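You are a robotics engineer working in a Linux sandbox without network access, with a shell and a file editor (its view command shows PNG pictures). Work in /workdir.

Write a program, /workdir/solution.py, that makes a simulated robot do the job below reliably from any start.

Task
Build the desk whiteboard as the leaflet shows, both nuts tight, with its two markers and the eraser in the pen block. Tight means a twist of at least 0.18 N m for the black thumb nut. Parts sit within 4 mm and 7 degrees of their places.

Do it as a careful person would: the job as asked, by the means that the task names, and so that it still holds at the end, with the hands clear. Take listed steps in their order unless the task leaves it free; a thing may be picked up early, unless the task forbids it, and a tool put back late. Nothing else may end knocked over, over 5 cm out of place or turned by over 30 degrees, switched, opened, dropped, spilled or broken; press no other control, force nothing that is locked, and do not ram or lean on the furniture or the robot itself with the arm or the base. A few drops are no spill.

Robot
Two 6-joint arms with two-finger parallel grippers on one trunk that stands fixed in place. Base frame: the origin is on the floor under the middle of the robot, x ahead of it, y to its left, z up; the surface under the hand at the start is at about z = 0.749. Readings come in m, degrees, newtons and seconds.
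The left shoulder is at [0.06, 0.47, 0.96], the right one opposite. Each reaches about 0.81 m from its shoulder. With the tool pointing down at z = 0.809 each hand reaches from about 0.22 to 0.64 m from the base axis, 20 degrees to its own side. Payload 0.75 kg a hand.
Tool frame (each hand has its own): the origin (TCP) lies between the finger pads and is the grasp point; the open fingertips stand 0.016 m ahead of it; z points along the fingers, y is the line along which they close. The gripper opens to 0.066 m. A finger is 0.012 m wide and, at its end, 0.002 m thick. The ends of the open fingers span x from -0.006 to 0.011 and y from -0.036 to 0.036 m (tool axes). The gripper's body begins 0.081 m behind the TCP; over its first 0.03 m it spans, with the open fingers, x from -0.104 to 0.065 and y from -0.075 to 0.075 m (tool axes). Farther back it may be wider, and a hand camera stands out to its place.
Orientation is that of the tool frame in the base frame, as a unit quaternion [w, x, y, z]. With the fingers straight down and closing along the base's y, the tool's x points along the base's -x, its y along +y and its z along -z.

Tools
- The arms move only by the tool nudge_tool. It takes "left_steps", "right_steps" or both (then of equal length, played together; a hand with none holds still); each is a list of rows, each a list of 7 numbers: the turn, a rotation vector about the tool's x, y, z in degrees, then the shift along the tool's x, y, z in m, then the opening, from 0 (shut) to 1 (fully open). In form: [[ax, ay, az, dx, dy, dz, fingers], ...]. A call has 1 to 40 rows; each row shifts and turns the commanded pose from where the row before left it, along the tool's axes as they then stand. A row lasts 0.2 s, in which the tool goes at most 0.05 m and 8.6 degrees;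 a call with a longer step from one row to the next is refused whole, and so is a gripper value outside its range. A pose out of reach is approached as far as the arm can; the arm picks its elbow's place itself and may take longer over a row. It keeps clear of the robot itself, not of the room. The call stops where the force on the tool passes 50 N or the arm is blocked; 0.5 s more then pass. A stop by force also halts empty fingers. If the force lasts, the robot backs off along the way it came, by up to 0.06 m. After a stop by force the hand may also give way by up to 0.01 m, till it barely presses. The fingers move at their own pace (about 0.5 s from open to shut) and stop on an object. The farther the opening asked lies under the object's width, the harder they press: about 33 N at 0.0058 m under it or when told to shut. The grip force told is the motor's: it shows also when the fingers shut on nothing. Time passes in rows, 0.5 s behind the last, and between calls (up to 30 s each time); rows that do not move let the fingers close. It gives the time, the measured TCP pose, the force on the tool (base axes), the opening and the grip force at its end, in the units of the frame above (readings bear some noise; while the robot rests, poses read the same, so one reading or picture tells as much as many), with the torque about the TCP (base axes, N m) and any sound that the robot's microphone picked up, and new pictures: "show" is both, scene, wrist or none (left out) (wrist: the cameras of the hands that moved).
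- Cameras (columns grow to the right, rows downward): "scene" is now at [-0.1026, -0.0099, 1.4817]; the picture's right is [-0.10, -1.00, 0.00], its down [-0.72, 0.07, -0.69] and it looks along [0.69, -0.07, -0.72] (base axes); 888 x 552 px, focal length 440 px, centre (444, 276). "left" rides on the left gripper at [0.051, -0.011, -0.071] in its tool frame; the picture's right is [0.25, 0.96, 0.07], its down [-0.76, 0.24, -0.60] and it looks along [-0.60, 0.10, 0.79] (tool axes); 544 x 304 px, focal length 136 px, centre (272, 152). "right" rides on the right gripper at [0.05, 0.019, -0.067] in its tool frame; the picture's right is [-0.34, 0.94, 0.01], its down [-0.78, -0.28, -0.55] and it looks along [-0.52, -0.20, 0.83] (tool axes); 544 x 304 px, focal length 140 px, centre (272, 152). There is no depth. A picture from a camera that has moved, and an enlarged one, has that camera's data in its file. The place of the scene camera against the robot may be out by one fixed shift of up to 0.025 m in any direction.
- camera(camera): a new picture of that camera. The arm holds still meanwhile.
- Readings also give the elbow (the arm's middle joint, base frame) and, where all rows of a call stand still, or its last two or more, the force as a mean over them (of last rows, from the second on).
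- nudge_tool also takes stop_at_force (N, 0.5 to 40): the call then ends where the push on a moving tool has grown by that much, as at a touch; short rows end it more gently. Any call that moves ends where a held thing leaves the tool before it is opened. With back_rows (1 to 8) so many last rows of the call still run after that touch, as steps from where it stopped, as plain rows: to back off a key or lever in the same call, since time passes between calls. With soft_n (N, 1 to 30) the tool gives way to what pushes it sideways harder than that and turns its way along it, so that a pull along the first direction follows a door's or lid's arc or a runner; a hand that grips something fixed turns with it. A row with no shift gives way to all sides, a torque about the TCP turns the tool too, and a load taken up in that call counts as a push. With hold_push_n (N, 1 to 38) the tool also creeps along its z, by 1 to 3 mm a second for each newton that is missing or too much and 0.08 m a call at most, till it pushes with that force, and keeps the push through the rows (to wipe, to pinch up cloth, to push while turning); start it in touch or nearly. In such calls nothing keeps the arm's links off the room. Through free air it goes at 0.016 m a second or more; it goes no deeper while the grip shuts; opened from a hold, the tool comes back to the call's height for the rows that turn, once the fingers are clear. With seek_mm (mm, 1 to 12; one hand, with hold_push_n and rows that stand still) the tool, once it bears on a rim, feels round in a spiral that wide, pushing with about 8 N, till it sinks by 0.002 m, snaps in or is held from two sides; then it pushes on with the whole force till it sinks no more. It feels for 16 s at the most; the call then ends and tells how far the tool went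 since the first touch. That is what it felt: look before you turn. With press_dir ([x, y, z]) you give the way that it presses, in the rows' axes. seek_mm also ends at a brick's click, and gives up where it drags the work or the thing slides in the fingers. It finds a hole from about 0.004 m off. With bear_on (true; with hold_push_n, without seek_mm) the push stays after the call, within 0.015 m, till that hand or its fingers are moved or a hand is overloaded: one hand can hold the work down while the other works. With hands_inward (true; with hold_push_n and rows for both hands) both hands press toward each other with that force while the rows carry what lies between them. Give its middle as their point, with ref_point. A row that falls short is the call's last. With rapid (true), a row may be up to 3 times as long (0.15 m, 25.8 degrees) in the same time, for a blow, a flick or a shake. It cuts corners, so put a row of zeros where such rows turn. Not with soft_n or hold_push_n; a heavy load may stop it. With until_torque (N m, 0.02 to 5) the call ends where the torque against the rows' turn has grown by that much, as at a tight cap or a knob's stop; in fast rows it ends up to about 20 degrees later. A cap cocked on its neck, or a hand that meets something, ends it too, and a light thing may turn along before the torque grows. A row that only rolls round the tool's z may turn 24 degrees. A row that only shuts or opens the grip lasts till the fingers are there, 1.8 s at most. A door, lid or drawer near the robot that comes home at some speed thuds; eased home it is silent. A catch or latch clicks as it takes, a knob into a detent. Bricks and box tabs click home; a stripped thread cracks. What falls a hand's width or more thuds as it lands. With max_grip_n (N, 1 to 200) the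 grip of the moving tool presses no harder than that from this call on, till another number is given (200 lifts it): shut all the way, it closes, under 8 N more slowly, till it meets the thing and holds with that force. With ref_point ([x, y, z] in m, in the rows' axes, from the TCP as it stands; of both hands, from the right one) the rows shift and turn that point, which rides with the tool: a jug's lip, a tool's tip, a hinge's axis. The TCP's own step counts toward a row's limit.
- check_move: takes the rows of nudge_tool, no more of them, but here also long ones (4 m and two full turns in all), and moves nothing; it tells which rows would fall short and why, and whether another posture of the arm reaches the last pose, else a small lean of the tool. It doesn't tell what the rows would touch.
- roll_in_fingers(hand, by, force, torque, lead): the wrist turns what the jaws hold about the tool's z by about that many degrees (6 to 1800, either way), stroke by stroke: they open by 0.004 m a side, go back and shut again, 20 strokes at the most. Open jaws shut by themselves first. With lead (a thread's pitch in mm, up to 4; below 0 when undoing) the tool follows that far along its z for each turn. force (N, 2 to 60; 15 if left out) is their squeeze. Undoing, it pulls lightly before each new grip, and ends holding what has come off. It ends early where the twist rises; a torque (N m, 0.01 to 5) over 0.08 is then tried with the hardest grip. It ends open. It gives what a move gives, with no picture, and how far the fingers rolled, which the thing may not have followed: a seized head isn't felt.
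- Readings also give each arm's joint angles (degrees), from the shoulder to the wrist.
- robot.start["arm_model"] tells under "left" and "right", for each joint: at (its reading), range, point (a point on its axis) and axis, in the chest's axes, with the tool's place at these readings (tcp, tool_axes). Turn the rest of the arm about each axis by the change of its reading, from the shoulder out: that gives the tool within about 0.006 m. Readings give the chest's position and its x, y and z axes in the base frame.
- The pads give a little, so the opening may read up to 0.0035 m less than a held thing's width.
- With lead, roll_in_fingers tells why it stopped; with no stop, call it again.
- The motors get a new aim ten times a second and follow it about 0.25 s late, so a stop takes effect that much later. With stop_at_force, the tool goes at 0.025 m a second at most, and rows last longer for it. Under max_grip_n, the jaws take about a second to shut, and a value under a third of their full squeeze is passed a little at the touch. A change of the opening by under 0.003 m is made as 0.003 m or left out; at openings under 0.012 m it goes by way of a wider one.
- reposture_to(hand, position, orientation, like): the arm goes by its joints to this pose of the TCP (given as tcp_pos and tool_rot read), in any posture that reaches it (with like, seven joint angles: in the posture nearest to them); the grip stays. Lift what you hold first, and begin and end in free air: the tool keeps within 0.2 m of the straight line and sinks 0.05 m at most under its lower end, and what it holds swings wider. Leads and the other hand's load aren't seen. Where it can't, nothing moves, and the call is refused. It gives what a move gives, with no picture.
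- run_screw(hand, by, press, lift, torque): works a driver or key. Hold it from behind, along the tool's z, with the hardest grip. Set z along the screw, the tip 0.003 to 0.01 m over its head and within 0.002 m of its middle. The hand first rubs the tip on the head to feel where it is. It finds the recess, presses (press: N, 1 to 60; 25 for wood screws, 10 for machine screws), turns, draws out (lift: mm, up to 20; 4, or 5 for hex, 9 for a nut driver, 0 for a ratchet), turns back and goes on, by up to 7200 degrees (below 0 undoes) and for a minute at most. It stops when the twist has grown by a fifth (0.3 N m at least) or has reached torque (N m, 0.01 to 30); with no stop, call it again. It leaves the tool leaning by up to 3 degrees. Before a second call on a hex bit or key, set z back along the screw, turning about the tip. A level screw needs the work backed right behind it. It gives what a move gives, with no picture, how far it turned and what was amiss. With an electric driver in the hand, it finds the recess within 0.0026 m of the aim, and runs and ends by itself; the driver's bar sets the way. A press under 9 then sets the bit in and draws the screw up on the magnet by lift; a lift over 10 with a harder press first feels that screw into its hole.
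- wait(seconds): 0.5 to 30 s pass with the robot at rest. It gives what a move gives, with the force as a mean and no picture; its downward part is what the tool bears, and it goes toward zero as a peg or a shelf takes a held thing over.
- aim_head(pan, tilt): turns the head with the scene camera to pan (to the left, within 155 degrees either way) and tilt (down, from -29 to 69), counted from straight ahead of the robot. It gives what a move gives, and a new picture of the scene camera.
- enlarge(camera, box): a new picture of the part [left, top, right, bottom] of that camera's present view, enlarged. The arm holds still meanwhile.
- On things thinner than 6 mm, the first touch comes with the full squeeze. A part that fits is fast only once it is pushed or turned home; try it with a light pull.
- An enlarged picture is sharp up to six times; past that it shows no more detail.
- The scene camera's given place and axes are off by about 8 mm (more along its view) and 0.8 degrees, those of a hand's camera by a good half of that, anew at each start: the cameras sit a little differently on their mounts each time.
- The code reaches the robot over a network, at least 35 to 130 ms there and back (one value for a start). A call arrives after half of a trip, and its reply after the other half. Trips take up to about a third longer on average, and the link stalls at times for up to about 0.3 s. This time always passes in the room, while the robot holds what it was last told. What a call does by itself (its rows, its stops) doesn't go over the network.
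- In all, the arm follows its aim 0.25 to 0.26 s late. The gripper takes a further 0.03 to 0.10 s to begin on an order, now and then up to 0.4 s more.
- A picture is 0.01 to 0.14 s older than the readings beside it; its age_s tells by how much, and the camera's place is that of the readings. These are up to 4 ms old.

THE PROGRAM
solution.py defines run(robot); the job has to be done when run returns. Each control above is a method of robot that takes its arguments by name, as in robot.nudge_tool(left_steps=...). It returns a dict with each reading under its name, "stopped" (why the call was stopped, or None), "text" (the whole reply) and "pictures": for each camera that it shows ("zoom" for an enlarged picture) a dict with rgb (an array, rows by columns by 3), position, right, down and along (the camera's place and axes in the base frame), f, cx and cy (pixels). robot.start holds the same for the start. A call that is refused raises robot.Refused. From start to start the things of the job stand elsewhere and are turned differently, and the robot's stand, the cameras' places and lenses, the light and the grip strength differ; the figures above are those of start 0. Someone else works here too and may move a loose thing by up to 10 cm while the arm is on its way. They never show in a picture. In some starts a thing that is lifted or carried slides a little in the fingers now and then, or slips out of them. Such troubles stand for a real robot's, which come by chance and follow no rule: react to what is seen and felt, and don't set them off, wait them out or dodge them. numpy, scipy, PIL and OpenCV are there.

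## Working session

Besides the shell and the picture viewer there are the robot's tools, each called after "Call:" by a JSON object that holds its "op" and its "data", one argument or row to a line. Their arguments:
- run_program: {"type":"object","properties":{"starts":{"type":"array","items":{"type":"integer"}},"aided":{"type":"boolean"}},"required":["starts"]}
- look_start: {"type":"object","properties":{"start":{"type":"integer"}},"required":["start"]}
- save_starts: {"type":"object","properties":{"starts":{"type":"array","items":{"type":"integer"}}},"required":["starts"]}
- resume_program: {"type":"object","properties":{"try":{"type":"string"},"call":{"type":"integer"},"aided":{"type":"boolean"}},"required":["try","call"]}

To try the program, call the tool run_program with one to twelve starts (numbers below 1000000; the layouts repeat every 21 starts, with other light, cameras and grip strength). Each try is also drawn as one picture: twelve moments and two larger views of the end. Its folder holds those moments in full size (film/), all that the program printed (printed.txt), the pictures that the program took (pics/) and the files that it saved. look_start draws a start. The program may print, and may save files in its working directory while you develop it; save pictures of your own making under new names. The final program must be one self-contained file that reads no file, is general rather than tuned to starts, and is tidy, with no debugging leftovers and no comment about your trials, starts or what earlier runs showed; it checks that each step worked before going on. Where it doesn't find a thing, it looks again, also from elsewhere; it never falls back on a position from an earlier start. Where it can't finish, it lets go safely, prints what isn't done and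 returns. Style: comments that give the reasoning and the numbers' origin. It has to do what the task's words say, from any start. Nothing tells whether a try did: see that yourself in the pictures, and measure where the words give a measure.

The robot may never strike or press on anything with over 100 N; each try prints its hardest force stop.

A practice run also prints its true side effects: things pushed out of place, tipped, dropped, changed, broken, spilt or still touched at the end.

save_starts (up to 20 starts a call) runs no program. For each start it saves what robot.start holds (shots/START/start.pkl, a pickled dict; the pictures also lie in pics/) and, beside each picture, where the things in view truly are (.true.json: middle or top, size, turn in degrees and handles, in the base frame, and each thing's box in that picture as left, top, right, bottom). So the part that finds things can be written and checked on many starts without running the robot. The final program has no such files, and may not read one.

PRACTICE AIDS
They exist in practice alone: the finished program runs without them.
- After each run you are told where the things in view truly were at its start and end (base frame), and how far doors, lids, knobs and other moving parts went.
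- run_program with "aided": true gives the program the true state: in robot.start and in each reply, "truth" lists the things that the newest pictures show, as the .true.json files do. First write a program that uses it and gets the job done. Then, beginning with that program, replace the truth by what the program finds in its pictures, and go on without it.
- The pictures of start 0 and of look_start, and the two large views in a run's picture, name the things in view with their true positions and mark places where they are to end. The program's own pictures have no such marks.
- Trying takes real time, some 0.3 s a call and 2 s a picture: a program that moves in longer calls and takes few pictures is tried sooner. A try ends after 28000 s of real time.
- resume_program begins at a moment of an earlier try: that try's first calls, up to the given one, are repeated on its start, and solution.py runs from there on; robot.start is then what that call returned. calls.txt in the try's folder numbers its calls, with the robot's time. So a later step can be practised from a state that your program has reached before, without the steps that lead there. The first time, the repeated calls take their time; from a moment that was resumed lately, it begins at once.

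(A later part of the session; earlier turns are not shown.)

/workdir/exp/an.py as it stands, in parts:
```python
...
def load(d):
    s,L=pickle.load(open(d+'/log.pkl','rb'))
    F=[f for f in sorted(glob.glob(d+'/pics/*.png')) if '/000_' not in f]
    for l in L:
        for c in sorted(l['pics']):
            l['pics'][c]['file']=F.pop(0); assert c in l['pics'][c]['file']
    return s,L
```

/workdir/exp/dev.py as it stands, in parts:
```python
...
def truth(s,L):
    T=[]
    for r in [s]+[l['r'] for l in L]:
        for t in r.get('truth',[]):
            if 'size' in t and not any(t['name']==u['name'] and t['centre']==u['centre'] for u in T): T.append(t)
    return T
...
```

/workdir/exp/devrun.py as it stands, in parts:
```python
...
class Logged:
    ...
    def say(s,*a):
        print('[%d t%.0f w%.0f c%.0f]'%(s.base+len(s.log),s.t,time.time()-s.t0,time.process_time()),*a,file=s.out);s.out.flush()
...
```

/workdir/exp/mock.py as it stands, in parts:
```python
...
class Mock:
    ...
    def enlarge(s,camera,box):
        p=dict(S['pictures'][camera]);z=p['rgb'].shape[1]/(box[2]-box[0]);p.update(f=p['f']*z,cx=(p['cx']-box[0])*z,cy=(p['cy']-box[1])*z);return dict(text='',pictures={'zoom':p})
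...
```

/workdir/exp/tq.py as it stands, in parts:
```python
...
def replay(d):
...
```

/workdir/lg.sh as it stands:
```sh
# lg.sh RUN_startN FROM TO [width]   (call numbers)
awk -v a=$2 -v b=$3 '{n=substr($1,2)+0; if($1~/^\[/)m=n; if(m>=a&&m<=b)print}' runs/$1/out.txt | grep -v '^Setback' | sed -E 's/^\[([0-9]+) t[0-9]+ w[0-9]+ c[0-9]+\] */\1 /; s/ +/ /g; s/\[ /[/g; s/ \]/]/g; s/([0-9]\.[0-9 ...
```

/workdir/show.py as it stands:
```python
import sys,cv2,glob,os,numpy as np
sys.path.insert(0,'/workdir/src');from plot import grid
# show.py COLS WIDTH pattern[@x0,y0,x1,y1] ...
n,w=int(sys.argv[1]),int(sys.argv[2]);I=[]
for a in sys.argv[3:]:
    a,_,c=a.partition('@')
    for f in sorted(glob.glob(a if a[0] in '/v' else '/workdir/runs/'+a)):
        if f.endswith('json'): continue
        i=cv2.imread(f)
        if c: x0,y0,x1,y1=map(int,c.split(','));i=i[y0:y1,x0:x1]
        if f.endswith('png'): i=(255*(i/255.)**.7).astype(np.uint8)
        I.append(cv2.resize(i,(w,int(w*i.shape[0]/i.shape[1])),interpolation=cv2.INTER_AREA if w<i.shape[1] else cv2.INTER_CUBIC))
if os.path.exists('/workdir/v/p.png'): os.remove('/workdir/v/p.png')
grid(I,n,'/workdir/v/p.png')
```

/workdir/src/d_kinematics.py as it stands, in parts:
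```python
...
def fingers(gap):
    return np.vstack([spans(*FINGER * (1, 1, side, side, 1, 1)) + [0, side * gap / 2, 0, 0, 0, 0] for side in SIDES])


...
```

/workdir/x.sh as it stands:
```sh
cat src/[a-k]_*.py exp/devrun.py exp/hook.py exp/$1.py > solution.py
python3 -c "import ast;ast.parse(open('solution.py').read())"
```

```bash
cd /workdir && cat src/e_arm.py src/f_cell.py
```

```text
OPEN = 66.0
# A joint sags under the arm's weight, and its friction, which grows with that load, holds it behind
# its command. Degrees per N m, degrees, degrees per N m: fitted to commands against readings, they
# tell where the hand comes to rest to about a millimetre.
SAG = np.array([0, 0.14, 0.108, 0.48, 0.33, 4]) * DEG
STICK = np.array([0.12, 0.06, 0.33, 0.13, 0.18, 0.19]) * DEG
RUB = np.array([0, 0.091, 0.02, 0.1, 0, 0]) * DEG


def burden(q):
    """The torque of the arm's weight on each joint (N m), from a lumped mass on each long link and the hand."""
    _, fore, rolled, _, tool = links(np.eye(4), q)
    J, torque = joint_twists(np.eye(4), q), np.zeros(6)
    for kg, point, joints in ((0.8, 0.7 * fore[:3, 3], 2), (0.75, 0.35 * fore[:3, 3] + 0.65 * rolled[:3, 3], 3),
                              (0.9, apply(tool, (-8, 0, -105)), 6)):
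        x, y, _ = point - tool[:3, 3]
        torque[:joints] -= 9.81e-3 * kg * (J[2] + J[3] * y - J[4] * x)[:joints]
    return torque


class Setback(Exception):
    """A step did not work; the caller may try it another way."""


class Arm:
    """One arm: its command, its readings and where its hand truly is."""

    def __init__(self, robot, name):
        self.robot, self.name = robot, name
        self.side = 1 if name == "left" else -1
        self.nominal = pose((60, 470 * self.side, 960))
        self.base = self.root = self.nominal      # calibrated shoulder; the same, trimmed for the place at hand
        self.zero = np.zeros(6)                   # true joint angles less the read ones
        self.aim = self.from_readings(robot.start["arm_model"][name]["at"])
        self.wish, self.drive, self.bias = self.aim, np.zeros(6), np.zeros(6)
        self.opening, self.load, self.lost_track = OPEN, None, True
        self.way_out = None                       # a pose in free air, a straight line away from the work at hand
        self.hand, self.doubt = Body(name + " hand"), spread(10, 4)
        self.note(robot.start)
        data = robot.start["pictures"][name]
        self.mount = inverse(forward(self.nominal, self.aim)) @ camera_pose(data)
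        self.camera = Camera(name, data, self.mount, self.hand)

    @property
    def q(self):
        return self.read + self.zero

    @property
    def planned(self):
        return self.wish + self.zero

    @property
    def flip(self):
        return 1 if self.planned[4] > 0 else -1

    def from_readings(self, angles):
        return np.array(angles)[[0, 1, 3, 4, 5, 6]] * np.array([-self.side, 1, 1, -self.side, 1, -self.side]) * DEG

    def to_readings(self, q):
        angles = q / DEG * np.array([-self.side, 1, 1, -self.side, 1, -self.side])
        return np.insert(angles, 2, 0).tolist()

    def note(self, reply):
        # Joints read to 0.1 degrees (1 mm at the hand), the tool's place to 0.1 mm: use both.
        q = self.from_readings(reply[self.name + "_joint angles"])
        w, x, y, z = reply[self.name + "_tool_rot"]
        told = pose(1000 * np.array(reply[self.name + "_tcp_pos"]), Rotation.from_quat([x, y, z, w]).as_matrix())
        J, weight = joint_twists(self.nominal, q), 1 / np.r_[[0.1] * 3, [0.06 * DEG] * 3] ** 2
        miss = twist_between(forward(self.nominal, q), told)
        self.read = q + np.linalg.solve((J.T * weight) @ J + np.eye(6) / (0.04 * DEG) ** 2, J.T @ (weight * miss))
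        self.gap = 1000 * reply[self.name + "_finger_gap"]
        self.force = np.array(reply[self.name + "_ft_force"])
        self.torque = np.array(reply[self.name + "_ft_torque"])
        self.place_hand()

    def place_hand(self):
        self.hand.T = forward(self.root, self.q)

    def trim(self):
        """Take over a hand pose that pictures have corrected, for the moves close by."""
        self.root = self.hand.T @ inverse(forward(self.root, self.q)) @ self.root
        self.doubt = spread(0.6, 0.15)

    def play(self):
        """Covariance of the hand from the waist: its zero error fades as the elbow straightens from 35 degrees."""
        fade = np.clip((40 - self.q[2] / DEG) / 20, 0, 1)
        swing = joint_twists(self.root, self.q)[:, 0] * (0.05 * DEG + 0.7 * fade * abs(self.zero[0]))
        return np.outer(swing, swing)

    def lag(self):
        return norm((self.hand.T - forward(self.root, self.planned))[:3, 3])

    def posture(self, T):
        return backward(self.root, T, self.flip)

    def send(self, aims, **options):
        """One row of nudge_tool for each aim, or more where a step is too long for one."""
        steps, last = [], self.aim
        for aim in aims:
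            step = twist_between(forward(self.nominal, last), forward(self.nominal, aim))
            n = 1 + int(max(norm(step[:3]) / 49, norm(step[3:]) / (8.4 * DEG)))
            steps += [last + (aim - last) * (k + 1) / n for k in range(n)]
            last = aim
        for first in range(0, len(steps), 40):
            path = forward(self.nominal, np.array([self.aim] + steps[first:first + 40]))
            rows = [np.r_[rotation_vector(S[:3, :3]) / DEG, S[:3, 3] / 1000, self.opening / OPEN].tolist()
                    for S in inverse(path[:-1]) @ path[1:]]
            reply = self.robot.nudge_tool(**{self.name + "_steps": rows}, **options)
            self.aim = steps[first:first + 40][-1]
            self.note(reply)
            if reply["stopped"]:
                # The command now stands somewhere near the hand; only a move to a given pose makes it known again.
                self.aim = self.wish = self.read
                self.lost_track = True
                if self.way_out is None:
                    self.way_out = up(back(self.hand.T, 30), 30)
                raise Setback(f"the {self.name} arm was stopped: {reply['stopped']}")

    def aim_for(self, q):
        """The command that brings the joints to q next, against friction and sag."""
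        wish = q - self.zero
        self.drive = np.clip(self.drive + (wish - self.wish) / (0.1 * DEG), -1, 1)
        self.wish = wish
        load = burden(wish)
        return wish + (STICK + RUB * np.abs(load)) * self.drive - SAG * load - self.bias

    def follow(self, postures, learn=0.0, **options):
        """Go through these postures, one a row. In free air, learn a share of what is missed at the end."""
        self.send([self.aim_for(q) for q in postures], **options)
        self.learn(learn)

    def learn(self, share):
        self.bias = self.bias + share * np.clip(self.read - self.wish, -1.5 * DEG, 1.5 * DEG)

    def leg(self, a, b, pace):
        """Postures along a straight leg in joint space; pace 1 is a row's limit."""
        t = np.linspace(0, 1, 41)
        T = forward(self.root, a + t[:, None] * (b - a))
        step = twist_between(T[:-1], T[1:])
        rows = np.maximum(np.linalg.norm(step[:, :3], axis=1) / 47, np.linalg.norm(step[:, 3:], axis=1) / (8 * DEG))
        rows = np.r_[0, np.cumsum(np.maximum(rows, np.abs(b - a).max() / 40 / (14 * DEG)))]
        return [a + s * (b - a) for s in np.interp(eased(rows[-1] / pace) * rows[-1], rows, t)]

    def line(self, goal, step=8.0, start=None):
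        """Postures along a straight line of the tool, at about so many mm a row."""
        start = forward(self.root, self.planned) if start is None else start
        way = twist_between(start, goal)
        postures = [self.posture(twisted(start, s * way)) for s in eased((norm(way[:3]) + 200 * norm(way[3:])) / step)]
        if np.abs(np.diff([self.posture(start)] + postures, axis=0)).max() > 25 * DEG:
            raise Setback(f"the {self.name} arm can't follow a straight line here")
        return postures

    def arrive(self, goal, onward, good, tries=5):
        """Come to rest at a pose, as if on the way onward from there, till good() holds.

        A short correction only makes the joints stick and jump. So each of them is drawn back a
        little and brought in the same way again, which repeats to about 0.6 mm."""
        q = self.posture(goal)
        run = q - self.posture(shifted(goal, -onward))
        run = np.copysign(np.maximum(np.abs(run), 0.22 * DEG), run)
        for n in range(tries):
            self.follow([q - k * run for k in (0.7, 1, 1, 0.55, 0.2, 0)], 0.35)
            self.robot.say("    arrive", tw(goal, self.hand.T), "bias", self.bias / DEG)  #DEV
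            if good():
                return True
        return False

    def reposture(self, q):
        aim = self.aim_for(q)
        T = forward(self.nominal, aim)
        x, y, z, w = Rotation.from_matrix(T[:3, :3]).as_quat().tolist()
        self.note(self.robot.reposture_to(hand=self.name, position=(T[:3, 3] / 1000).tolist(),
                                          orientation=[w, x, y, z], like=self.to_readings(aim)))
        self.aim, self.lost_track = aim, False

    def travel(self, corners, pace):
        # Rows leave the posture to the arm, which may choose another one where the wrist passes
        # straight (the two rolls then share an axis). That stretch is made by the joints.
        rows = []
        for a, b in zip(corners, corners[1:]):
            if a[4] * b[4] < 0:
                before, after = (a + np.clip((k * np.sign(a[4]) * 12 * DEG - a[4]) / (b[4] - a[4]), 0, 1) * (b - a)
                                 for k in SIDES)
                self.follow(rows + self.leg(a, before, pace))
                self.reposture(after)
                rows, a = [], after
            rows += self.leg(a, b, pace)
        self.follow(rows, 0.3)

    def grip(self, opening, **options):
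        self.opening = float(np.clip(opening, 0, OPEN))
        self.send([self.aim] * 2, **options)


def eased(rows):
    """Shares of a way for about that many rows at full speed, with a soft start and end."""
    n = int(math.ceil(rows + 1.2))
    speed = np.minimum(1, np.minimum(np.arange(n) + 1, n - np.arange(n)) / 2.5)
    return np.cumsum(speed) / speed.sum()


# ----------------------------------------------------------------------------
# The cell: arms, cameras and parts in one model. All that rests on the desk,
# and the scene camera too, is placed against the framing board (its frame is
# that of the foot at its place); the calibration says where that is for the arms.
# ----------------------------------------------------------------------------
class Calibration:
    """Board pose, scale and each arm's errors, from where the cameras saw themselves against the board."""

    # Per arm: the joints' zeros, the camera on its bracket and the shoulder's place.
    ARM = np.r_[np.array([1.2, 0.5, 0.4, 3, 1.5, 3]) * DEG, [4] * 3, [0.4 * DEG] * 3, [1.5] * 3]
    # Board place, yaw and scale come first; the task gives the desk's height to 1 cm.
    DOUBT = np.r_[300, 300, 10, 0.5, 0.05, ARM, ARM]
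    UNMODELLED = spread(0.45, 0.13)

    def __init__(self, cell):
        self.cell, self.sights = cell, []
        self.told_eye = cell.eye.T
        self.begin = np.r_[cell.board.T[:2, 3], 749 + BOARD, heading(cell.board.T), 0.97, np.zeros(30)]
        self.x = self.begin.copy()
        self.solve()

    def of_arm(self, x, arm):
        part = x[5:20] if arm.side > 0 else x[20:]
        return part[:6], twisted(arm.mount, part[6:12]), shifted(arm.nominal, part[12:])

    def misses(self, x, sights):
        def in_room(T):
            return pose(x[:3], rz(x[3])) @ poses(T[..., :3, 3] * x[4], T[..., :3, :3])

        out = np.zeros((len(sights) + 1, 6))
        out[-1] = twist_between(in_room(self.unscaled(self.cell.eye.T)), self.told_eye)
        for arm in self.cell.arms:
            own = [k for k, sight in enumerate(sights) if sight[0] is arm]
            if own:
                zero, mount, base = self.of_arm(x, arm)
                seen = in_room(np.array([sights[k][2] for k in own])) @ inverse(mount)
                out[own] = twist_between(seen, forward(base, np.array([sights[k][1] for k in own]) + zero))
        return out

    def slopes(self, sights):
        here = self.misses(self.x, sights)
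        steps = 1e-4 * self.DOUBT
        return here, np.stack([self.misses(self.x + step, sights) - here for step in np.diag(steps)], -1) / steps

    def unscaled(self, T):
        local = inverse(self.cell.board.T) @ T
        return pose(local[:3, 3] / self.cell.scale, local[:3, :3])

    def sight(self, arm, cov):
        return arm, arm.read, self.unscaled(arm.camera.T), np.linalg.inv(cov + self.UNMODELLED)

    def solve(self):
        # The scene camera's told place: 8 mm and 0.8 degrees off, and shifted by up to 25 mm.
        weights = np.array([s[3] for s in self.sights] + [np.linalg.inv(spread(15, 0.8))])
        for n in range(7):
            miss, J = self.slopes(self.sights)
            # A picture that was matched wrongly must not count: weigh down what stays far off.
            size = np.einsum("ni,nij,nj->n", miss, weights, miss)
            W = weights / (1 + size / (20 * 10 ** max(0, 4 - n)))[:, None, None]
            self.cov = np.linalg.inv(np.einsum("nia,nib->ab", J, W @ J) + np.diag(self.DOUBT ** -2.0))
            self.x -= self.cov @ (np.einsum("nia,nij,nj->a", J, W, miss) + (self.x - self.begin) / self.DOUBT ** 2)
        self.cell.board.T = pose(self.x[:3], rz(self.x[3]))
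        self.cell.rescale(self.x[4])
        for arm in self.cell.arms:
            arm.zero, arm.camera.local, arm.base = self.of_arm(self.x.copy(), arm)
            arm.root = arm.base
            arm.place_hand()

    def carry(self, shift):
        """The board has been pushed: against it, all that the cameras saw before has moved by this."""
        change = self.unscaled(shift @ self.cell.board.T)
        self.sights = [(arm, q, change @ T, weight) for arm, q, T, weight in self.sights]
        self.solve()

    def doubt(self, arm):
        """Covariance of that hand's pose against the board."""
        J = self.slopes([self.sight(arm, 0)])[1][0]
        return J @ self.cov @ J.T + self.UNMODELLED


def sliding(mm, degrees):
    return spread([mm, mm, 0.02], [0.01, 0.01, degrees])


def leaning_down(most, count):
    """Random attitudes of a tool that points down to within so many degrees."""
    turns = RANDOM.uniform(-math.pi, math.pi, (2, count))
    return about(2, turns[0]) @ about(1, RANDOM.uniform(180 - most, 180, count) * DEG) @ about(2, turns[1])


def put_back(places):
    for body, local in places.items():
        body.local = local


def block_of(hulls):
    shape = Shape()
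    shape.boxes = np.column_stack([hulls, np.zeros(len(hulls))])
    return shape.done()


class Cell:
    LINK_SHAPES = [block_of(hulls) for hulls in ARM_HULLS]
    DECK = Body("deck", block_of(TRUNK[:3]))

    def __init__(self, robot):
        self.robot, self.scale = robot, 0.97
        self.arms = [Arm(robot, "left"), Arm(robot, "right")]
        self.board = Part("framing board", board_shape, self.scale)
        self.foot = Part("foot", foot_shape, self.scale, self.board)
        data = robot.start["pictures"]["scene"]
        self.eye = Camera("scene", data, camera_pose(data), self.board)
        self.parts, self.calibration = [], None

    def other(self, arm):
        return self.arms[arm is self.arms[0]]

    def things(self):
        return [self.foot, self.board] + [p for p in self.parts if p.found]

    def resting(self):
        return [b for b in self.things() if self.board in b.chain()]

    def landmarks(self):
        return [b for b in self.resting() if not b.sways]

    def rescale(self, scale):
        for body in self.parts + [self.eye]:
            if self.board in body.chain():
                body.local = pose(body.local[:3, 3] * scale / self.scale, body.local[:3, :3])
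        for body in self.parts + [self.foot, self.board]:
            body.shape = made(body.recipe, scale)
        self.scale = scale

    def spot(self, x, y, z):
        return apply(self.board.T, self.scale * np.stack([x, y, z], -1))

    # Seeing.

    def occluders(self):
        robot = []
        for arm in self.arms:
            *frames, tool = links(arm.root, arm.q)
            robot += [Body("link", shape, T, margin=4) for shape, T in zip(self.LINK_SHAPES, frames)]
            camera = np.r_[apply(arm.camera.local, -14 * EZ), 12, 12, 12]
            robot.append(Body("hand", block_of(np.vstack([fingers(arm.gap), PALM[:3], camera])), None, arm.hand, 0.5))
        return self.things() + robot + [self.DECK]

    def snap(self, camera, points=None, most=6.0, border=12):
        """A picture, enlarged at most so many times, that just takes in these points."""
        lens = camera.lens
        if points is not None:
            uv = np.clip(lens.project(np.reshape(points, (-1, 3)))[0], 0, lens.size)
            zoom = min(most, (lens.size / (np.ptp(uv, axis=0) + 2 * border)).min())
            if zoom > 1.15:
                half = lens.size / zoom / 2
                middle = np.clip((uv.min(0) + uv.max(0)) / 2, half, lens.size - half)
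                reply = self.robot.enlarge(camera=camera.name, box=np.r_[middle - half, middle + half].tolist())
                return Picture(reply["pictures"]["zoom"], camera)
        return Picture(self.robot.camera(camera=camera.name)["pictures"][camera.name], camera)

    def read_arms(self):
        """Read both arms anew; tells how far a hand has moved since its last reading."""
        before, reply = [arm.hand.T for arm in self.arms], self.robot.wait(seconds=0.5)
        for arm in self.arms:
            arm.note(reply)
        return max(norm((T - arm.hand.T)[:3, 3]) for T, arm in zip(before, self.arms))

    def still_pictures(self, views):
        # A joint that sticks may give way by millimetres seconds later; the pictures then don't belong together.
        for _ in range(3):
            pictures = [self.snap(*view) for view in views]
            if self.read_arms() < 0.5:
                break
            self.robot.say("    crept")  #DEV
        return pictures

    def sight(self, arm):
        """Find the hand against the things on the desk, and let the calibration learn from it."""
        doubt = 2 * self.calibration.doubt(arm) + spread(1, 0.3)
        pictures, things, others = [self.snap(arm.camera)], self.landmarks(), self.occluders()
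        fit = Fit(pictures, things, others, {arm.hand: doubt}, tries=60 if doubt[0, 0] > 30 else 12, spacing=6)
        if fit.support()[1] > 60:
            points = np.vstack([p.points for p in fit.probes])
            nearest = np.argsort(np.linalg.norm(points - arm.camera.T[:3, 3], axis=1))[:len(points) // 2]
            pictures.append(self.snap(arm.camera, np.median(points[nearest], axis=0), 1.8))
            fit = Fit(pictures, things, others, {arm.hand: spread(2, 0.5)}, tries=4, spacing=7)
            good = fit.support()[0] > 0.52
            self.robot.fitlog("sight", fit, pictures, str(twist_between(forward(arm.root, arm.q), arm.hand.T) * [1, 1, 1, 57, 57, 57]))  #DEV
            if good:
                self.calibration.sights.append(self.calibration.sight(arm, 4 * fit.cov))
                self.calibration.solve()
                return True
        arm.place_hand()
        return False

    def follow_foot(self, picture=None):
        """The foot only lies on the board, and a few newtons slide it."""
        picture = picture or self.snap(self.eye, around(corners(self.foot), 10))
        before = self.foot.T  #DEV
        fit = Fit([picture], [self.foot], self.occluders(), {self.foot: sliding(3, 1.2)}, spacing=6)
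        self.robot.say("    foot", tw(before, self.foot.T)[[0, 1, 5]], tw(self.board.T, self.foot.T)[[0, 1, 5]], "%.2f %d" % fit.support())  #DEV

    def follow_board(self, picture):
        """The board is heavier, but loose as well. The scene camera stays put, so it tells of a shift."""
        before, others = self.eye.T, self.occluders()
        still = Fit([picture], [self.board], others, {}, tries=1, spacing=6)
        moved = Fit([picture], [self.board], others, {self.eye: doubt_about(self.eye, self.board.T, sliding(8, 1.5))}, spacing=6)
        if moved.support()[0] > still.support()[0] + 0.06:
            self.robot.say("  BOARD MOVED", tw(self.eye.T @ inverse(before) @ self.board.T, self.board.T), still.support(), moved.support())  #DEV
            self.calibration.carry(self.eye.T @ inverse(before))
        else:
            self.eye.T = before

    def survey(self, priors, views, mishap=None):
        """Measure the bodies in priors in new pictures, and the hands that see or hold them as well.

        mishap ({body: covariance}) is a rare, bigger move; it is believed where it fits clearly better."""
        pictures, others = self.still_pictures(views), self.occluders()
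        involved = {node for body in [*priors, *(p.camera for p in pictures)] for node in body.chain()}
        arms = [arm for arm in self.arms if arm.hand in involved]
        seen = [*priors, *(b for b in self.landmarks() if b not in priors)]
        priors = {**priors, **{arm.hand: arm.doubt + arm.play() for arm in arms}}
        before = {node: node.local for node in priors}
        fit = Fit(pictures, seen, others, priors, tries=10, spacing=7)
        if mishap:
            usual = {node: node.local for node in priors}
            put_back(before)
            rare = Fit(pictures, seen, others, {**priors, **mishap}, tries=24, spacing=7)
            body = list(mishap)[0]; self.robot.say("    usual %.2f %d rare %.2f %d" % (*fit.support(body), *rare.support(body)), "merit %.1f %.1f" % (fit.merit(), rare.merit()), tw(usual[body], body.local))  #DEV
            if rare.merit() > fit.merit() + 5:
                fit = rare
            else:
                put_back(usual)
        self.robot.fitlog("survey " + self.robot.tag, Fit(pictures, self.things(), others, {}, tries=1), pictures, " ".join("%s %.2f %d" % (b.name, *fit.support(b)) for b in priors if b.shape) + "".join(" trim" + str(tw(forward(a.base, a.q), a.hand.T)) for a in arms))  #DEV
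        for arm in arms:
            arm.trim()
        return fit

    # Moving.

    def obstacles(self, arm=None, without=()):
        """All that stands in an arm's way; with arm None, the other arm is left out."""
        sets = [placed(np.eye(4), TRUNK)]
        if self.board.found:
            sets += [boxes_of([b for b in self.resting() if b not in without]), placed(self.board.T, surroundings(self.scale))]
            sets += [placed(T, part.shape.hulls) for part in self.parts if part not in without for T in part.haunts]
        else:
            sets.append(placed(np.eye(4), spans((200, 1200, -1200, 1200, 0, 1000))))      # no part stands higher
        if arm:
            other = self.other(arm)
            sets.append(arm_boxes(other.root, other.q, other.gap, other.load if other.load not in without else None, 4))
        return joined(sets)

    def go(self, arm, goal, margin=28.0, pace=0.85):
        """Free travel to a posture. Close to its ends the way may be as narrow as they are."""
        if arm.lost_track:
            arm.reposture(arm.q)
        elif arm.lag() > 10:
            arm.lost_track = True
            raise Setback(f"the {arm.name} hand is caught on something")
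        arm.root, arm.way_out = arm.base, None
        arm.place_hand()
        start, fixed = arm.planned, self.obstacles(arm)
        gap = arm.gap if arm.load else max(arm.gap, arm.opening)

        def room(q):
            return clearance(arm_boxes(arm.root, q, gap, arm.load), fixed, margin + 1)

        ends = np.array([start, goal])
        narrow = np.minimum(room(ends) - 1.5, 0.4 * margin)
        least = min(0, slack(ends).min() - 1)

        def free(a, b):
            q = a + np.linspace(0, 1, int(np.abs(b - a) @ LEVER / 22) + 2)[:, None] * (b - a)
            away = np.linalg.norm((q[:, None] - ends) * LEVER, axis=2)
            need = np.minimum(margin, (narrow + 0.15 * away).min(1))
            return (slack(q).min() >= least and (room(q[::4]) >= need[::4]).all() and (room(q) >= need).all()
                    and own_room(q, arm.load).min() > 0)

        def exits(q):
            T = forward(arm.root, q)
            return [backward(arm.root, up(back(T, a), b), np.sign(q[4])) for a, b in ((50, 0), (0, 70), (50, 90), (30, 200))]

        while not (corners := route(start, goal, free, exits)):
            margin, narrow = 0.65 * margin, np.minimum(narrow, 0.26 * margin)
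            if margin < 10:
                raise Setback(f"the {arm.name} arm has no free way")
        arm.bias = arm.bias * math.exp(-norm((goal - start) * LEVER) / 400)
        arm.travel(corners, pace * (0.7 if arm.load else 1))
        arm.way_out = forward(arm.root, goal)
        if self.calibration:
            arm.doubt = 3 * self.calibration.doubt(arm) + spread(0.5, 0.1)

    def park(self, arm):
        # Out to its side, where it hides nothing from the scene camera and leaves the desk to the other arm.
        q = np.array([12 * arm.side, -20, 100, 0, 75, 0]) * DEG
        if arm.flip < 0:
            q[3:5] = math.copysign(150 * DEG, arm.planned[3]), -q[4]
        q[5] = np.clip(arm.planned[5], -2.5, 2.5)
        if norm((q - arm.planned) * LEVER) > 60:
            self.go(arm, q)

    def viewpoints(self, arm, targets, distances, margin, count=400):
        """Random postures from which the hand's camera looks down on one of the targets."""
        target = np.reshape(targets, (-1, 3))[RANDOM.integers(np.size(targets) // 3, size=count)]
        R = leaning_down(85, count)
        # The fingers fill the bottom of the picture, so the target is put a little over its middle.
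        sight = R @ arm.mount[:3, :3] @ unit(np.array([0, -0.3, 1]))
        T = poses(target - RANDOM.uniform(*distances, (count, 1)) * sight - R @ arm.mount[:3, 3], R)
        q = np.vstack([backward(arm.base, T[sight[:, 2] < -0.6], flip) for flip in SIDES])
        q = q[ease(q) > 5]
        q = q[own_room(q) > 5]
        return q[clearance(arm_boxes(arm.base, q, OPEN, arm.load), self.obstacles(arm), margin + 1) > margin]

    def tour(self, arm):
        """Look at the board from postures that differ widely, till the arm's errors are known."""
        targets = [self.spot(x, arm.side * y, 0) for x in (-110, -50, 10) for y in (-20, 80, 180, 260)]
        been, good = [], sum(sight[0] is arm for sight in self.calibration.sights)
        for _ in range(18):
            margin = 35 + 45 / (1 + good) ** 2
            q = self.viewpoints(arm, targets, (170, 280), margin, 900)
            way = np.abs(q - arm.planned).max(1) + 0.5 * (q[:, 4] * arm.flip < 0)
            news = np.linalg.norm((q[:, None] - np.array(been)) * [2, 2, 1.5, 0.8, 1, 0.6], axis=2).min(1) if been else 0
            been.append(q[np.argmax(np.minimum(news, 2.2) - 0.5 * way)])
            self.go(arm, been[-1], margin - 5)
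            good += self.sight(arm)
            if good >= 10:
                return self.park(arm)
        raise Setback(f"the {arm.name} hand's camera does not make out the board")
```

```bash
cd /workdir
cat > exp/replay.py <<'E'
def main(R):
    run_,a,b,names=json.load(open('/workdir/exp/replay.json'))
    st,log=pickle.load(open('/workdir/runs/%s/log.pkl'%run_,'rb'))
    def look(n):
        r=R.enlarge(camera='scene',box=[300,110,600,296]);cv2.imwrite('fit/%04d.jpg'%n,r['pictures']['zoom']['rgb'][...,::-1])
        for t in r.get('truth',[]):
            if any(k in t['name'] for k in names): R.say(n,t['name'],{k:v for k,v in t.items() if k not in('name','box','size')})
    look(a)
    for c in log:
        if a<c['n']<=b and c['name'] in('nudge_tool','reposture_to'):
            getattr(R,c['name'])(**c['args']);look(c['n'])
E
echo '["029_start110",540,555,["rail","post","cork"]]' > exp/replay.json; sh x.sh replay; sed -n 538,558p runs/029_start110/calls.txt | cut -c1-100
```

```text
538 709.8 s nudge_tool
539 711.5 s nudge_tool
540 713.3 s nudge_tool
541 717.1 s nudge_tool
542 717.1 s camera
543 717.2 s enlarge
544 717.4 s enlarge
545 717.5 s enlarge
546 718.6 s wait
547 720.9 s nudge_tool
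548 722.5 s nudge_tool
549 724.0 s nudge_tool
550 725.6 s nudge_tool
551 729.6 s nudge_tool
552 730.5 s nudge_tool
553 732.1 s nudge_tool
554 733.2 s nudge_tool
555 735.0 s nudge_tool
556 742.4 s nudge_tool
557 742.5 s enlarge
558 742.6 s enlarge
```

Call:
{"op": "resume_program", "data": {
  "try": "029_start110",
  "call": 540,
  "aided": true
}}

```text
start 110: the program ran to its end; ended at 733 s after 21 calls; force stops 0; side effects: none; picture: runs/030_start110/film.png
truly, at the start (base frame, m): grooved post middle [0.592, 0.334, 0.859], turned 176.0 degrees; grooved post middle [0.513, 0.339, 0.859], turned 174.0 degrees; cross rail middle [0.488, 0.292, 0.768], turned 180.0 degrees; cork strip middle [0.461, -0.273, 0.768], turned -164.0 degrees; cross rail middle [0.486, 0.232, 0.768], turned 1.0 degrees; white panel middle [0.451, -0.337, 0.803], turned 176.0 degrees; top bar middle [0.497, 0.182, 0.767], turned -169.0 degrees; yellow sign middle [0.52, -0.297, 0.769], turned 175.0 degrees; pen block middle [0.316, 0.042, 0.765], turned -95.0 degrees; slim blue marker middle [0.369, 0.348, 0.81], turned 80.0 degrees; slim red marker middle [0.434, 0.344, 0.81], turned -84.0 degrees; green eraser middle [0.4, -0.131, 0.767], turned -31.0 degrees; black thumb nut middle [0.48, -0.228, 0.758], turned 9.0 degrees; black thumb nut middle [0.43, 0.092, 0.758], turned 130.0 degrees; framing board middle [0.471, -0.006, 0.76], turned -94.0 degrees; memo board foot middle [0.531, -0.009, 0.772], turned -94.0 degrees
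truly, at the end (base frame, m): grooved post middle [0.556, -0.135, 0.875], turned -94.0 degrees; grooved post middle [0.575, 0.112, 0.875], turned 86.0 degrees; cross rail middle [0.562, -0.012, 0.876], turned -91.0 degrees; cork strip middle [0.567, -0.01, 0.832], turned 86.0 degrees; cross rail middle [0.565, -0.012, 0.799], turned -94.0 degrees; white panel middle [0.451, -0.337, 0.803], turned 176.0 degrees; top bar middle [0.497, 0.182, 0.767], turned -169.0 degrees; yellow sign middle [0.52, -0.297, 0.769], turned 175.0 degrees; pen block middle [0.316, 0.042, 0.765], turned -95.0 degrees; slim blue marker middle [0.369, 0.348, 0.81], turned 80.0 degrees; slim red marker middle [0.433, 0.344, 0.81], turned -84.0 degrees; green eraser middle [0.4, -0.131, 0.767], turned -31.0 degrees; black thumb nut middle [0.48, -0.228, 0.758], turned 9.0 degrees; black thumb nut middle [0.43, 0.092, 0.758], turned 130.0 degrees; memo board foot middle [0.53, -0.01, 0.772], turned -94.0 degrees; framing board middle [0.471, -0.005, 0.76], turned -94.0 degrees
```

```bash
cd /workdir; head -3 runs/030_start110/out.txt | cut -c1-300; python3 - <<'E'
import re,ast
rows={}
for l in open('/workdir/runs/030_start110/out.txt'):
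    m=re.match(r'\[.*?\] (\d+) (.*?) (\{.*\})',l)
    if m:
        d=ast.literal_eval(m.group(3));rows.setdefault(m.group(1),[]).append('%s %s y%.1f t%.1f'%(m.group(2).split()[-1],' '.join('%.1f'%(1000*x) for x in d['centre']),d['yaw'],d['tilt']))
for k,v in rows.items(): print(k,' | '.join(v[:4]))
E
python3 show.py 2 700 '030_start110/fit/0540*' '030_start110/fit/0549*' '030_start110/fit/0553*' '030_start110/fit/0554*' '030_start110/fit/0555*'
```

```text
[1 t0 w1 c1] 540 grooved post {'centre': [0.556, -0.134, 0.875], 'yaw': -94.0, 'tilt': 2, 'foot_top_z': [0.767, 0.984]}
[1 t0 w1 c1] 540 grooved post {'centre': [0.576, 0.11, 0.875], 'yaw': 86.0, 'tilt': 3, 'foot_top_z': [0.766, 0.984]}
[1 t0 w1 c1] 540 cross rail {'centre': [0.565, -0.014, 0.978], 'yaw': -96.0, 'tilt': 5, 'foot_top_z': [0.964, 0.992]}
540 post 556.0 -134.0 875.0 y-94.0 t2.0 | post 576.0 110.0 875.0 y86.0 t3.0 | rail 565.0 -14.0 978.0 y-96.0 t5.0 | strip 567.0 -10.0 852.0 y86.0 t176.0
541 post 556.0 -134.0 875.0 y-94.0 t2.0 | post 576.0 110.0 875.0 y86.0 t3.0 | rail 565.0 -14.0 959.0 y-96.0 t3.0 | strip 567.0 -10.0 852.0 y86.0 t176.0
547 post 556.0 -134.0 875.0 y-94.0 t2.0 | post 576.0 110.0 875.0 y86.0 t3.0 | rail 562.0 -13.0 939.0 y-96.0 t4.0 | strip 567.0 -10.0 852.0 y86.0 t176.0
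548 post 556.0 -134.0 875.0 y-94.0 t2.0 | post 576.0 110.0 875.0 y86.0 t3.0 | rail 563.0 -12.0 921.0 y-96.0 t2.0 | strip 567.0 -10.0 851.0 y86.0 t176.0
549 post 556.0 -135.0 875.0 y-94.0 t2.0 | post 576.0 111.0 875.0 y86.0 t3.0 | rail 564.0 -12.0 904.0 y-95.0 t3.0 | strip 567.0 -9.0 845.0 y86.0 t177.0
550 post 556.0 -135.0 875.0 y-94.0 t3.0 | post 576.0 111.0 875.0 y86.0 t3.0 | rail 565.0 -12.0 888.0 y-95.0 t8.0 | strip 567.0 -10.0 836.0 y86.0 t176.0
551 post 556.0 -135.0 875.0 y-94.0 t3.0 | post 575.0 111.0 875.0 y86.0 t3.0 | rail 561.0 -12.0 883.0 y-92.0 t9.0 | strip 567.0 -10.0 834.0 y86.0 t177.0
552 post 556.0 -135.0 875.0 y-94.0 t3.0 | post 575.0 111.0 875.0 y86.0 t3.0 | rail 561.0 -12.0 883.0 y-92.0 t9.0 | strip 567.0 -10.0 834.0 y86.0 t177.0
553 post 556.0 -136.0 875.0 y-94.0 t3.0 | post 575.0 112.0 875.0 y86.0 t4.0 | rail 563.0 -12.0 877.0 y-91.0 t12.0 | strip 567.0 -10.0 832.0 y86.0 t177.0
554 post 556.0 -136.0 875.0 y-94.0 t3.0 | post 575.0 112.0 875.0 y86.0 t3.0 | rail 563.0 -12.0 877.0 y-91.0 t13.0 | strip 567.0 -10.0 832.0 y86.0 t177.0
555 post 556.0 -135.0 875.0 y-94.0 t3.0 | post 575.0 112.0 875.0 y86.0 t3.0 | rail 562.0 -12.0 876.0 y-91.0 t12.0 | strip 567.0 -10.0 832.0 y86.0 t177.0
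```

View /workdir/v/p.png

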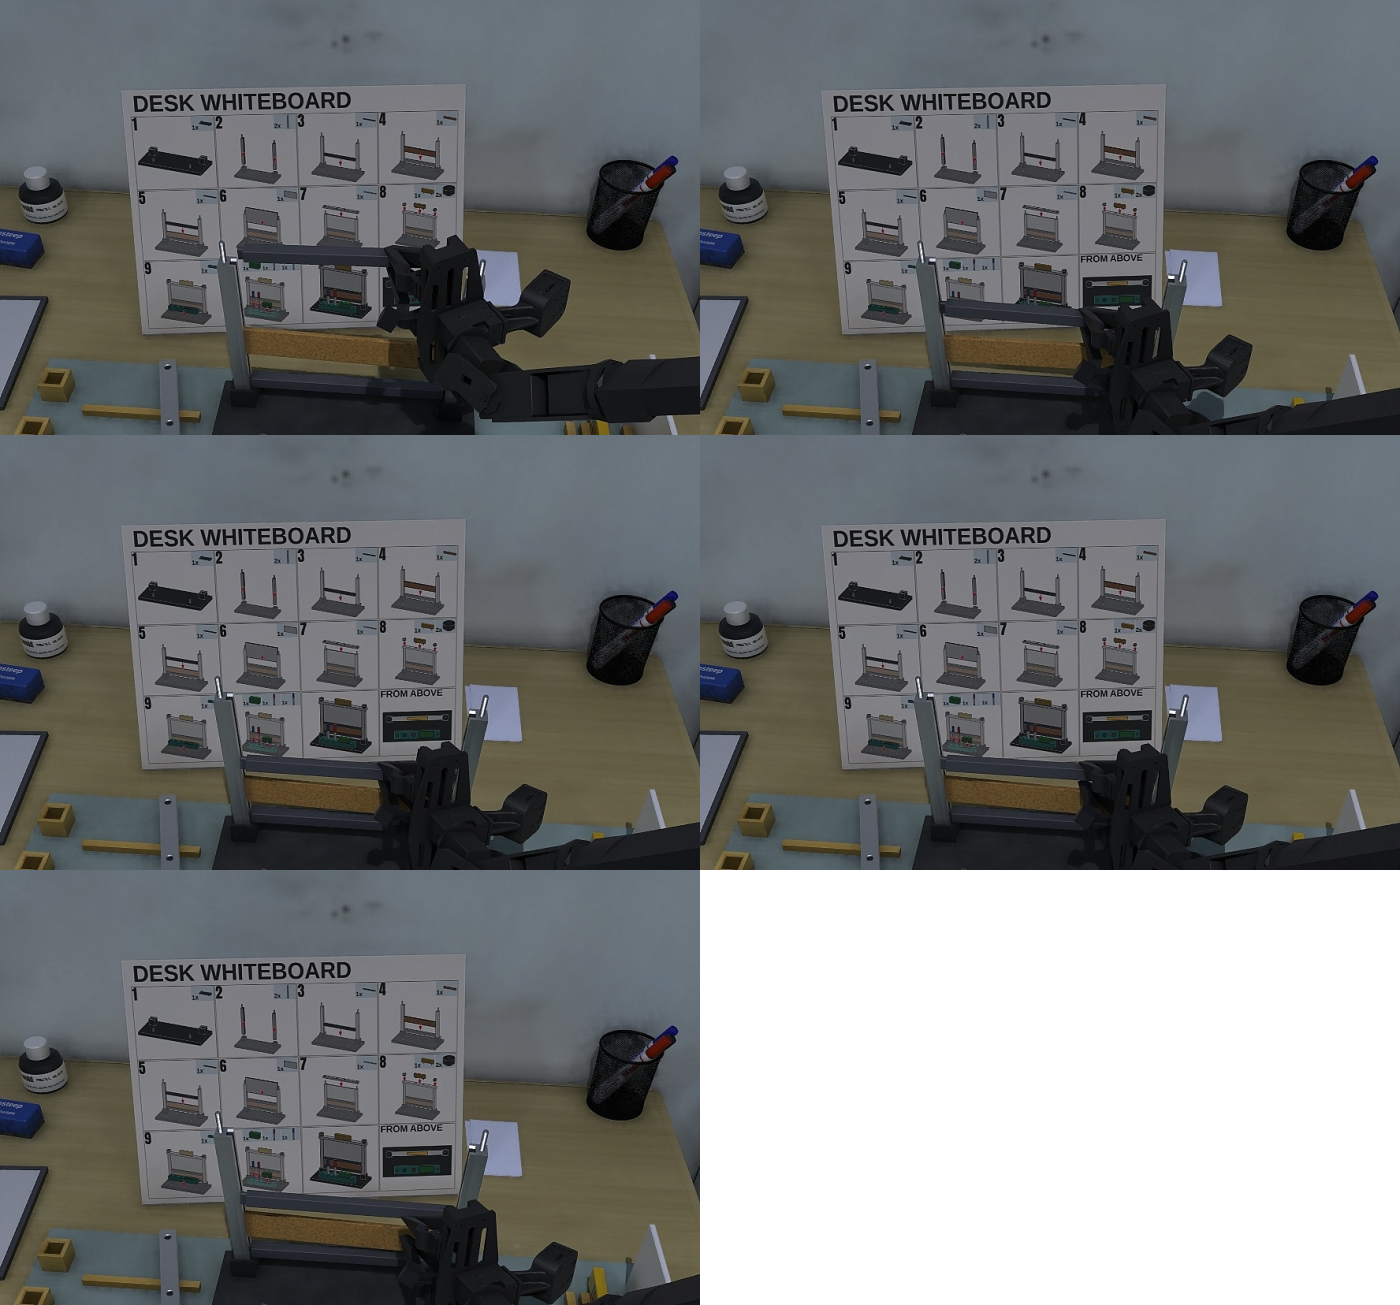

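```bash
cd /workdir && sh lg.sh 029_start110 346 446 200 | grep 'usual\|mates\|slid\|hand over'; python3 show.py 1 1400 '029_start110/fit/0445*'; cat exp/cases.py; cat src/i_jobs.py
```

```text
372 usual 0.8 142 rare 0.8 142 merit 94.5 95.6 [0.0 0.0 -0.2 0.0 -0.0 -0.0]
372 slid [-0.4 0.0 -0.6 2.6 -0.3 0.3] least 0.66
372 hand over [8.3 19.4 17.3] z [-0.9 -0.2 -0.] y [0. 0. -1.] [[52.0, 18.0, 57.0, -7.0, 62.0, 6.0], [-65.0, 24.0, 106.0, -28.0, -62.0, -10.0]]
376 usual 0.8 164 rare 0.8 163 merit 69.4 69.4 [0.3 -0.1 0.5 -0.0 0.0 0.0]
376 slid [0.1 -0.1 0.1 -0.2 0.7 0.3] least 0.82
387 usual 0.8 221 rare 0.8 221 merit 71.7 71.7 [0.0 0.0 -0.0 -0.0 -0.0 -0.0]
387 slid [0.0 0.0 -0.1 -0.0 -0.0 -0.0] least 0.83
397 usual 0.9 187 rare 0.9 187 merit 54.2 54.3 [-0.1 -0. 0.0 -0.0 -0. 0.0]
397 slid [-0.0 0.6 0.1 0.1 -0.1 0.2] least 0.82
424 usual 0.8 261 rare 0.8 260 merit 169.8 170.8 [0.1 0.0 0.0 -0.2 -0.0 0.0]
424 slid [0.7 -0.6 -0.5 -1.9 -0.2 0.5] least 0.81
424 mates [0. 0. 0. -0.0 -0.0 -0.2] [-0. 0. 0. -0.0 -0.0 -0.0]
430 usual 0.8 260 rare 0.8 256 merit 174.9 183.7 [0.9 0.2 1.9 -3.1 0.2 0.8]
430 slid [0.5 0.4 1.0 -3.2 0.2 0.9] least 0.74
430 mates [0. 0. 0. 0.0 -0.0 0.0] [0. 0. 0. 0. -0. 0.0]
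445 usual 0.8 255 rare 0.8 248 merit 180.7 181.0 [-1.3 -0.0 0. 0.1 -0.3 -0.0]
445 slid [0. -0. -0.2 0.0 0. -0.0] least 0.75
445 mates [0. 0. 0. -0.1 -0.5 0.2] [0. 0. 0. -0.0 -0.3 -0.1]
exec(open('/workdir/exp/dev.py').read());exec(open('/workdir/exp/devrun.py').read());exec(open('/workdir/exp/hook.py').read())
class Quiet:
    tag='';verbose=False
    def say(s,*a):
        if s.verbose: print(*a)
    def fitlog(s,tag,fit,pics,text='',big=0):
        s.fit=fit
        if s.verbose: print(tag,'%.2f %d'%fit.support(),text)
_F={}
def case(path):
    path=glob.glob('/workdir/runs/'+path)[0] if path[0]!='/' else path
    d=path.split('/case/')[0]
    if d not in _F:
        F=sorted(glob.glob(d+'/pics/*.png'),key=lambda f:(int(os.path.basename(f).split('_')[0]),f))
        _F[d]=F[len(F)-sum(len(l['pics']) for l in pickle.load(open(d+'/log.pkl','rb'))[1]):]
    cell,args,pics=_load(Quiet(),path)
    pics=[Picture(dict(p,rgb=cv2.imread(_F[d][p['k']])[...,::-1]),c) for c,p in pics]
    cell.still_pictures=lambda v:pics
    return cell,args,pics
def showfit(cell,pics,cols=2,w=750,things=None):
    fit=Fit(pics,things or cell.things(),cell.occluders(),{},tries=1,spacing=7)
    from plot import grid
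    grid([cv2.resize(i,(w,int(w*i.shape[0]/i.shape[1])),interpolation=cv2.INTER_AREA) for i in [draw(fit,p,2) for p in pics]],cols,'/workdir/v/p.png')


POST_PLAY = spread(0.2, [0.6, 0.6, 1])      # a post leans in its socket, by up to 3 mm at its top


class Job:
    """How one part is built in. Sizes are nominal; seat(h) is the part's pose h mm over its place."""

    DEPTH = 0.0        # how far it goes in
    SLIDES = (0,)      # how much of that it may slide by itself, where no hand fits any more
    GENTLE = 20.0      # a slide that is this long costs 1 in the choice of the grip
    PITCHES = (0,)     # by how many degrees the hand may tip up about the part, once its mates guide it
    LIFT = 30.0        # how far it is raised straight when it is taken up
    LEAD_IN = (1.0, 1.0)     # how near, along the foot's x and y, its keys have to come
    PRESS = 8.0        # the command goes this far past the seat; the arm gives about 0.7 N for each mm
    KEYS = [(0, 0, 0)]       # the spots of the part that meet their mates first

    def __init__(self, cell, part, mates, place):
        self.cell, self.part, self.mates, self.place = cell, part, mates, place
        self.depth, self.lift = cell.scale * self.DEPTH, self.LIFT

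    def seat(self, height):
        return self.mates[0].T @ pose(self.cell.scale * self.place[:3, 3] + height * EZ, self.place[:3, :3])

    def endings(self):
        return [(low, pitch * DEG, (low / self.GENTLE) ** 2 + pitch / 25) for low in self.SLIDES for pitch in self.PITCHES]

    def guide(self, height, low, pitch):
        """The frame that the grip follows on the way in. The hand tips up over the last 60 mm."""
        return self.seat(height) @ pose(R=ry(pitch * np.clip(1 - (height - low) / 60, 0, 1)))

    def entry(self, end, side):
        """The way down to a height on which the part meets its mates: pairs of height and side step."""
        return [(height, np.eye(4)) for height in np.linspace(self.depth + 3, end, 7)]

    def bearer(self):
        return self.mates[0]

    def keys(self, T):
        return apply(T, self.cell.scale * np.array(self.KEYS, float))

    def height(self):
        """How high the part's highest key is over its seat."""
        return (self.keys(self.part.T) - self.keys(self.seat(0)))[:, 2].max()

    def sideways(self, step=np.eye(4)):
        """How far its keys are off their way in, as a share of what the lead-ins take."""
        miss = (self.keys(self.part.T) - self.keys(self.seat(self.height()) @ step)) @ self.cell.foot.T[:3, :2]
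        return np.linalg.norm(miss / self.LEAD_IN, axis=1).max()

    def loose_mates(self):
        """The parts that take this one, with how far they may have moved since they were last measured."""
        return {m: POST_PLAY if m.recipe is post_shape else spread([1 + m.sways] * 2 + [0.3], 0.3)
                for m in self.mates if m in self.cell.parts}


class RestJob(Job):
    """A part is set down on the framing board, to be taken up again."""

    PRESS, LEAD_IN, SLIDES, GENTLE = 2.5, (4.0, 4.0), (0, 4, 8), 2.5


class PostJob(Job):
    DEPTH, LIFT = SOCKET_TOP - PLATE, 45.0


class SlatJob(Job):
    """Rails, cork and panel run down the grooves of both posts."""

    # Let go more than 30 mm up, a slat see-saws on the lower finger till its ends leave the grooves.
    SLIDES, PITCHES, KEYS = (0, 8, 16, 24), (0, 15, 25, 35), [(0, side * SPAN / 2, 0) for side in SIDES]

    def __init__(self, cell, part, mates, place):
        super().__init__(cell, part, mates, place)
        self.depth = cell.scale * (self.DEPTH or POST_TOP - place[2, 3])

    def seat(self, height):
        z = self.cell.scale * (self.place[2, 3] - PLATE) + height
        left, right = (apply(post.T, z * EZ) for post in self.mates)
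        across = left - right
        return pose((left + right) / 2, rz(math.atan2(-across[0], across[1])))

    def bearer(self):
        return self.cell.foot

    def entry(self, end, side):
        # Lengthwise there is 0.8 mm of play and no lead-in. So the end on one side goes in first, 2 mm short
        # of its groove's bottom; pushed against that, it leaves the other end all the play there is.
        if self.DEPTH:
            return super().entry(end, side)
        stations = np.array([(10, -1.6, 3.2)] + [(-2.5, -1.6, 3.2)] * 2 + [(-2.5, 2.6, 3.2), (-12, 2.6, 2.4), (end - self.depth, 0, 0)])
        rows = np.array([np.interp(range(17), (0, 4, 6, 9, 13, 16), column) for column in stations.T]).T
        return [(self.depth + z, pose(side * y * EY, rx(-side * roll * DEG))) for z, y, roll in rows]


class PanelJob(SlatJob):
    SLIDES, PITCHES = range(0, 57, 8), (0,)


class BarJob(SlatJob):
    DEPTH, SLIDES, PITCHES, KEYS = POST_LENGTH - POST_BODY, (0, 14), (0,), [(0, side * STUD_Y, 0) for side in SIDES]


class SignJob(Job):
    DEPTH, KEYS = PEG, [(0, side * 30, 0) for side in SIDES]


class NutJob(Job):
    """A nut slides half way down its stud; there the thread begins."""

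    THREAD = 5.0
    DEPTH, PRESS = POST_LENGTH - POST_BODY - BAR - THREAD, 3.0

    def loose_mates(self):
        # The stud itself is small and shiny, but the bar goes where it goes.
        post, bar = self.mates
        holes = apply(bar.T, self.cell.scale * np.array([(0, side * STUD_Y, BAR) for side in SIDES]))
        bar.T = shifted(bar.T, min(self.seat(-self.THREAD)[:3, 3] - holes, key=norm))
        bar.attach(post)
        return {post: POST_PLAY, bar: doubt_about(bar, self.seat(0), spread(0.4, [0.5, 0.5, 1]))}


class BlockJob(Job):
    DEPTH, KEYS = PIN_TOP - PLATE, [(0, side * PIN_Y, 0) for side in SIDES]


class MarkerJob(Job):
    DEPTH, LIFT = 24.0, 42.0


class EraserJob(Job):
    DEPTH, KEYS = 12.0, [(0, side * 29, 0) for side in SIDES]


# The leaflet, step by step: the part, how it goes in, the steps whose parts take it (none: the foot), its place on them.
STEPS = {
    "left post": ("post", PostJob, [], pose((FRAME_X, POST_Y, PLATE))),
    "right post": ("post", PostJob, [], pose((FRAME_X, -POST_Y, PLATE), rz(math.pi))),
    "lower rail": ("rail", SlatJob, ["left post", "right post"], pose(SOCKET_TOP * EZ)),
    "cork": ("cork", SlatJob, ["left post", "right post"], pose((SOCKET_TOP + RAIL) * EZ)),
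    "upper rail": ("rail", SlatJob, ["left post", "right post"], pose((SOCKET_TOP + RAIL + CORK) * EZ)),
    "panel": ("panel", PanelJob, ["left post", "right post"], pose((SOCKET_TOP + 2 * RAIL + CORK) * EZ)),
    "bar": ("bar", BarJob, ["left post", "right post"], pose(POST_TOP * EZ)),
    "sign": ("sign", SignJob, ["bar"], pose((BAR - PEG) * EZ)),
    "left nut": ("nut", NutJob, ["left post", "bar"], pose((0, STUD_Y - POST_Y, POST_BODY + BAR + NutJob.THREAD))),
    "right nut": ("nut", NutJob, ["right post", "bar"], pose((0, STUD_Y - POST_Y, POST_BODY + BAR + NutJob.THREAD))),
    "block": ("block", BlockJob, [], pose((PIN_X, 0, PLATE))),
    "eraser": ("eraser", EraserJob, ["block"], pose((0, POCKET_Y, BLOCK - EraserJob.DEPTH))),
    "blue marker": ("blue marker", MarkerJob, ["block"], pose((0, HOLE_YS[0], BLOCK - MarkerJob.DEPTH))),
    "red marker": ("red marker", MarkerJob, ["block"], pose((0, HOLE_YS[1], BLOCK - MarkerJob.DEPTH))),
}
```

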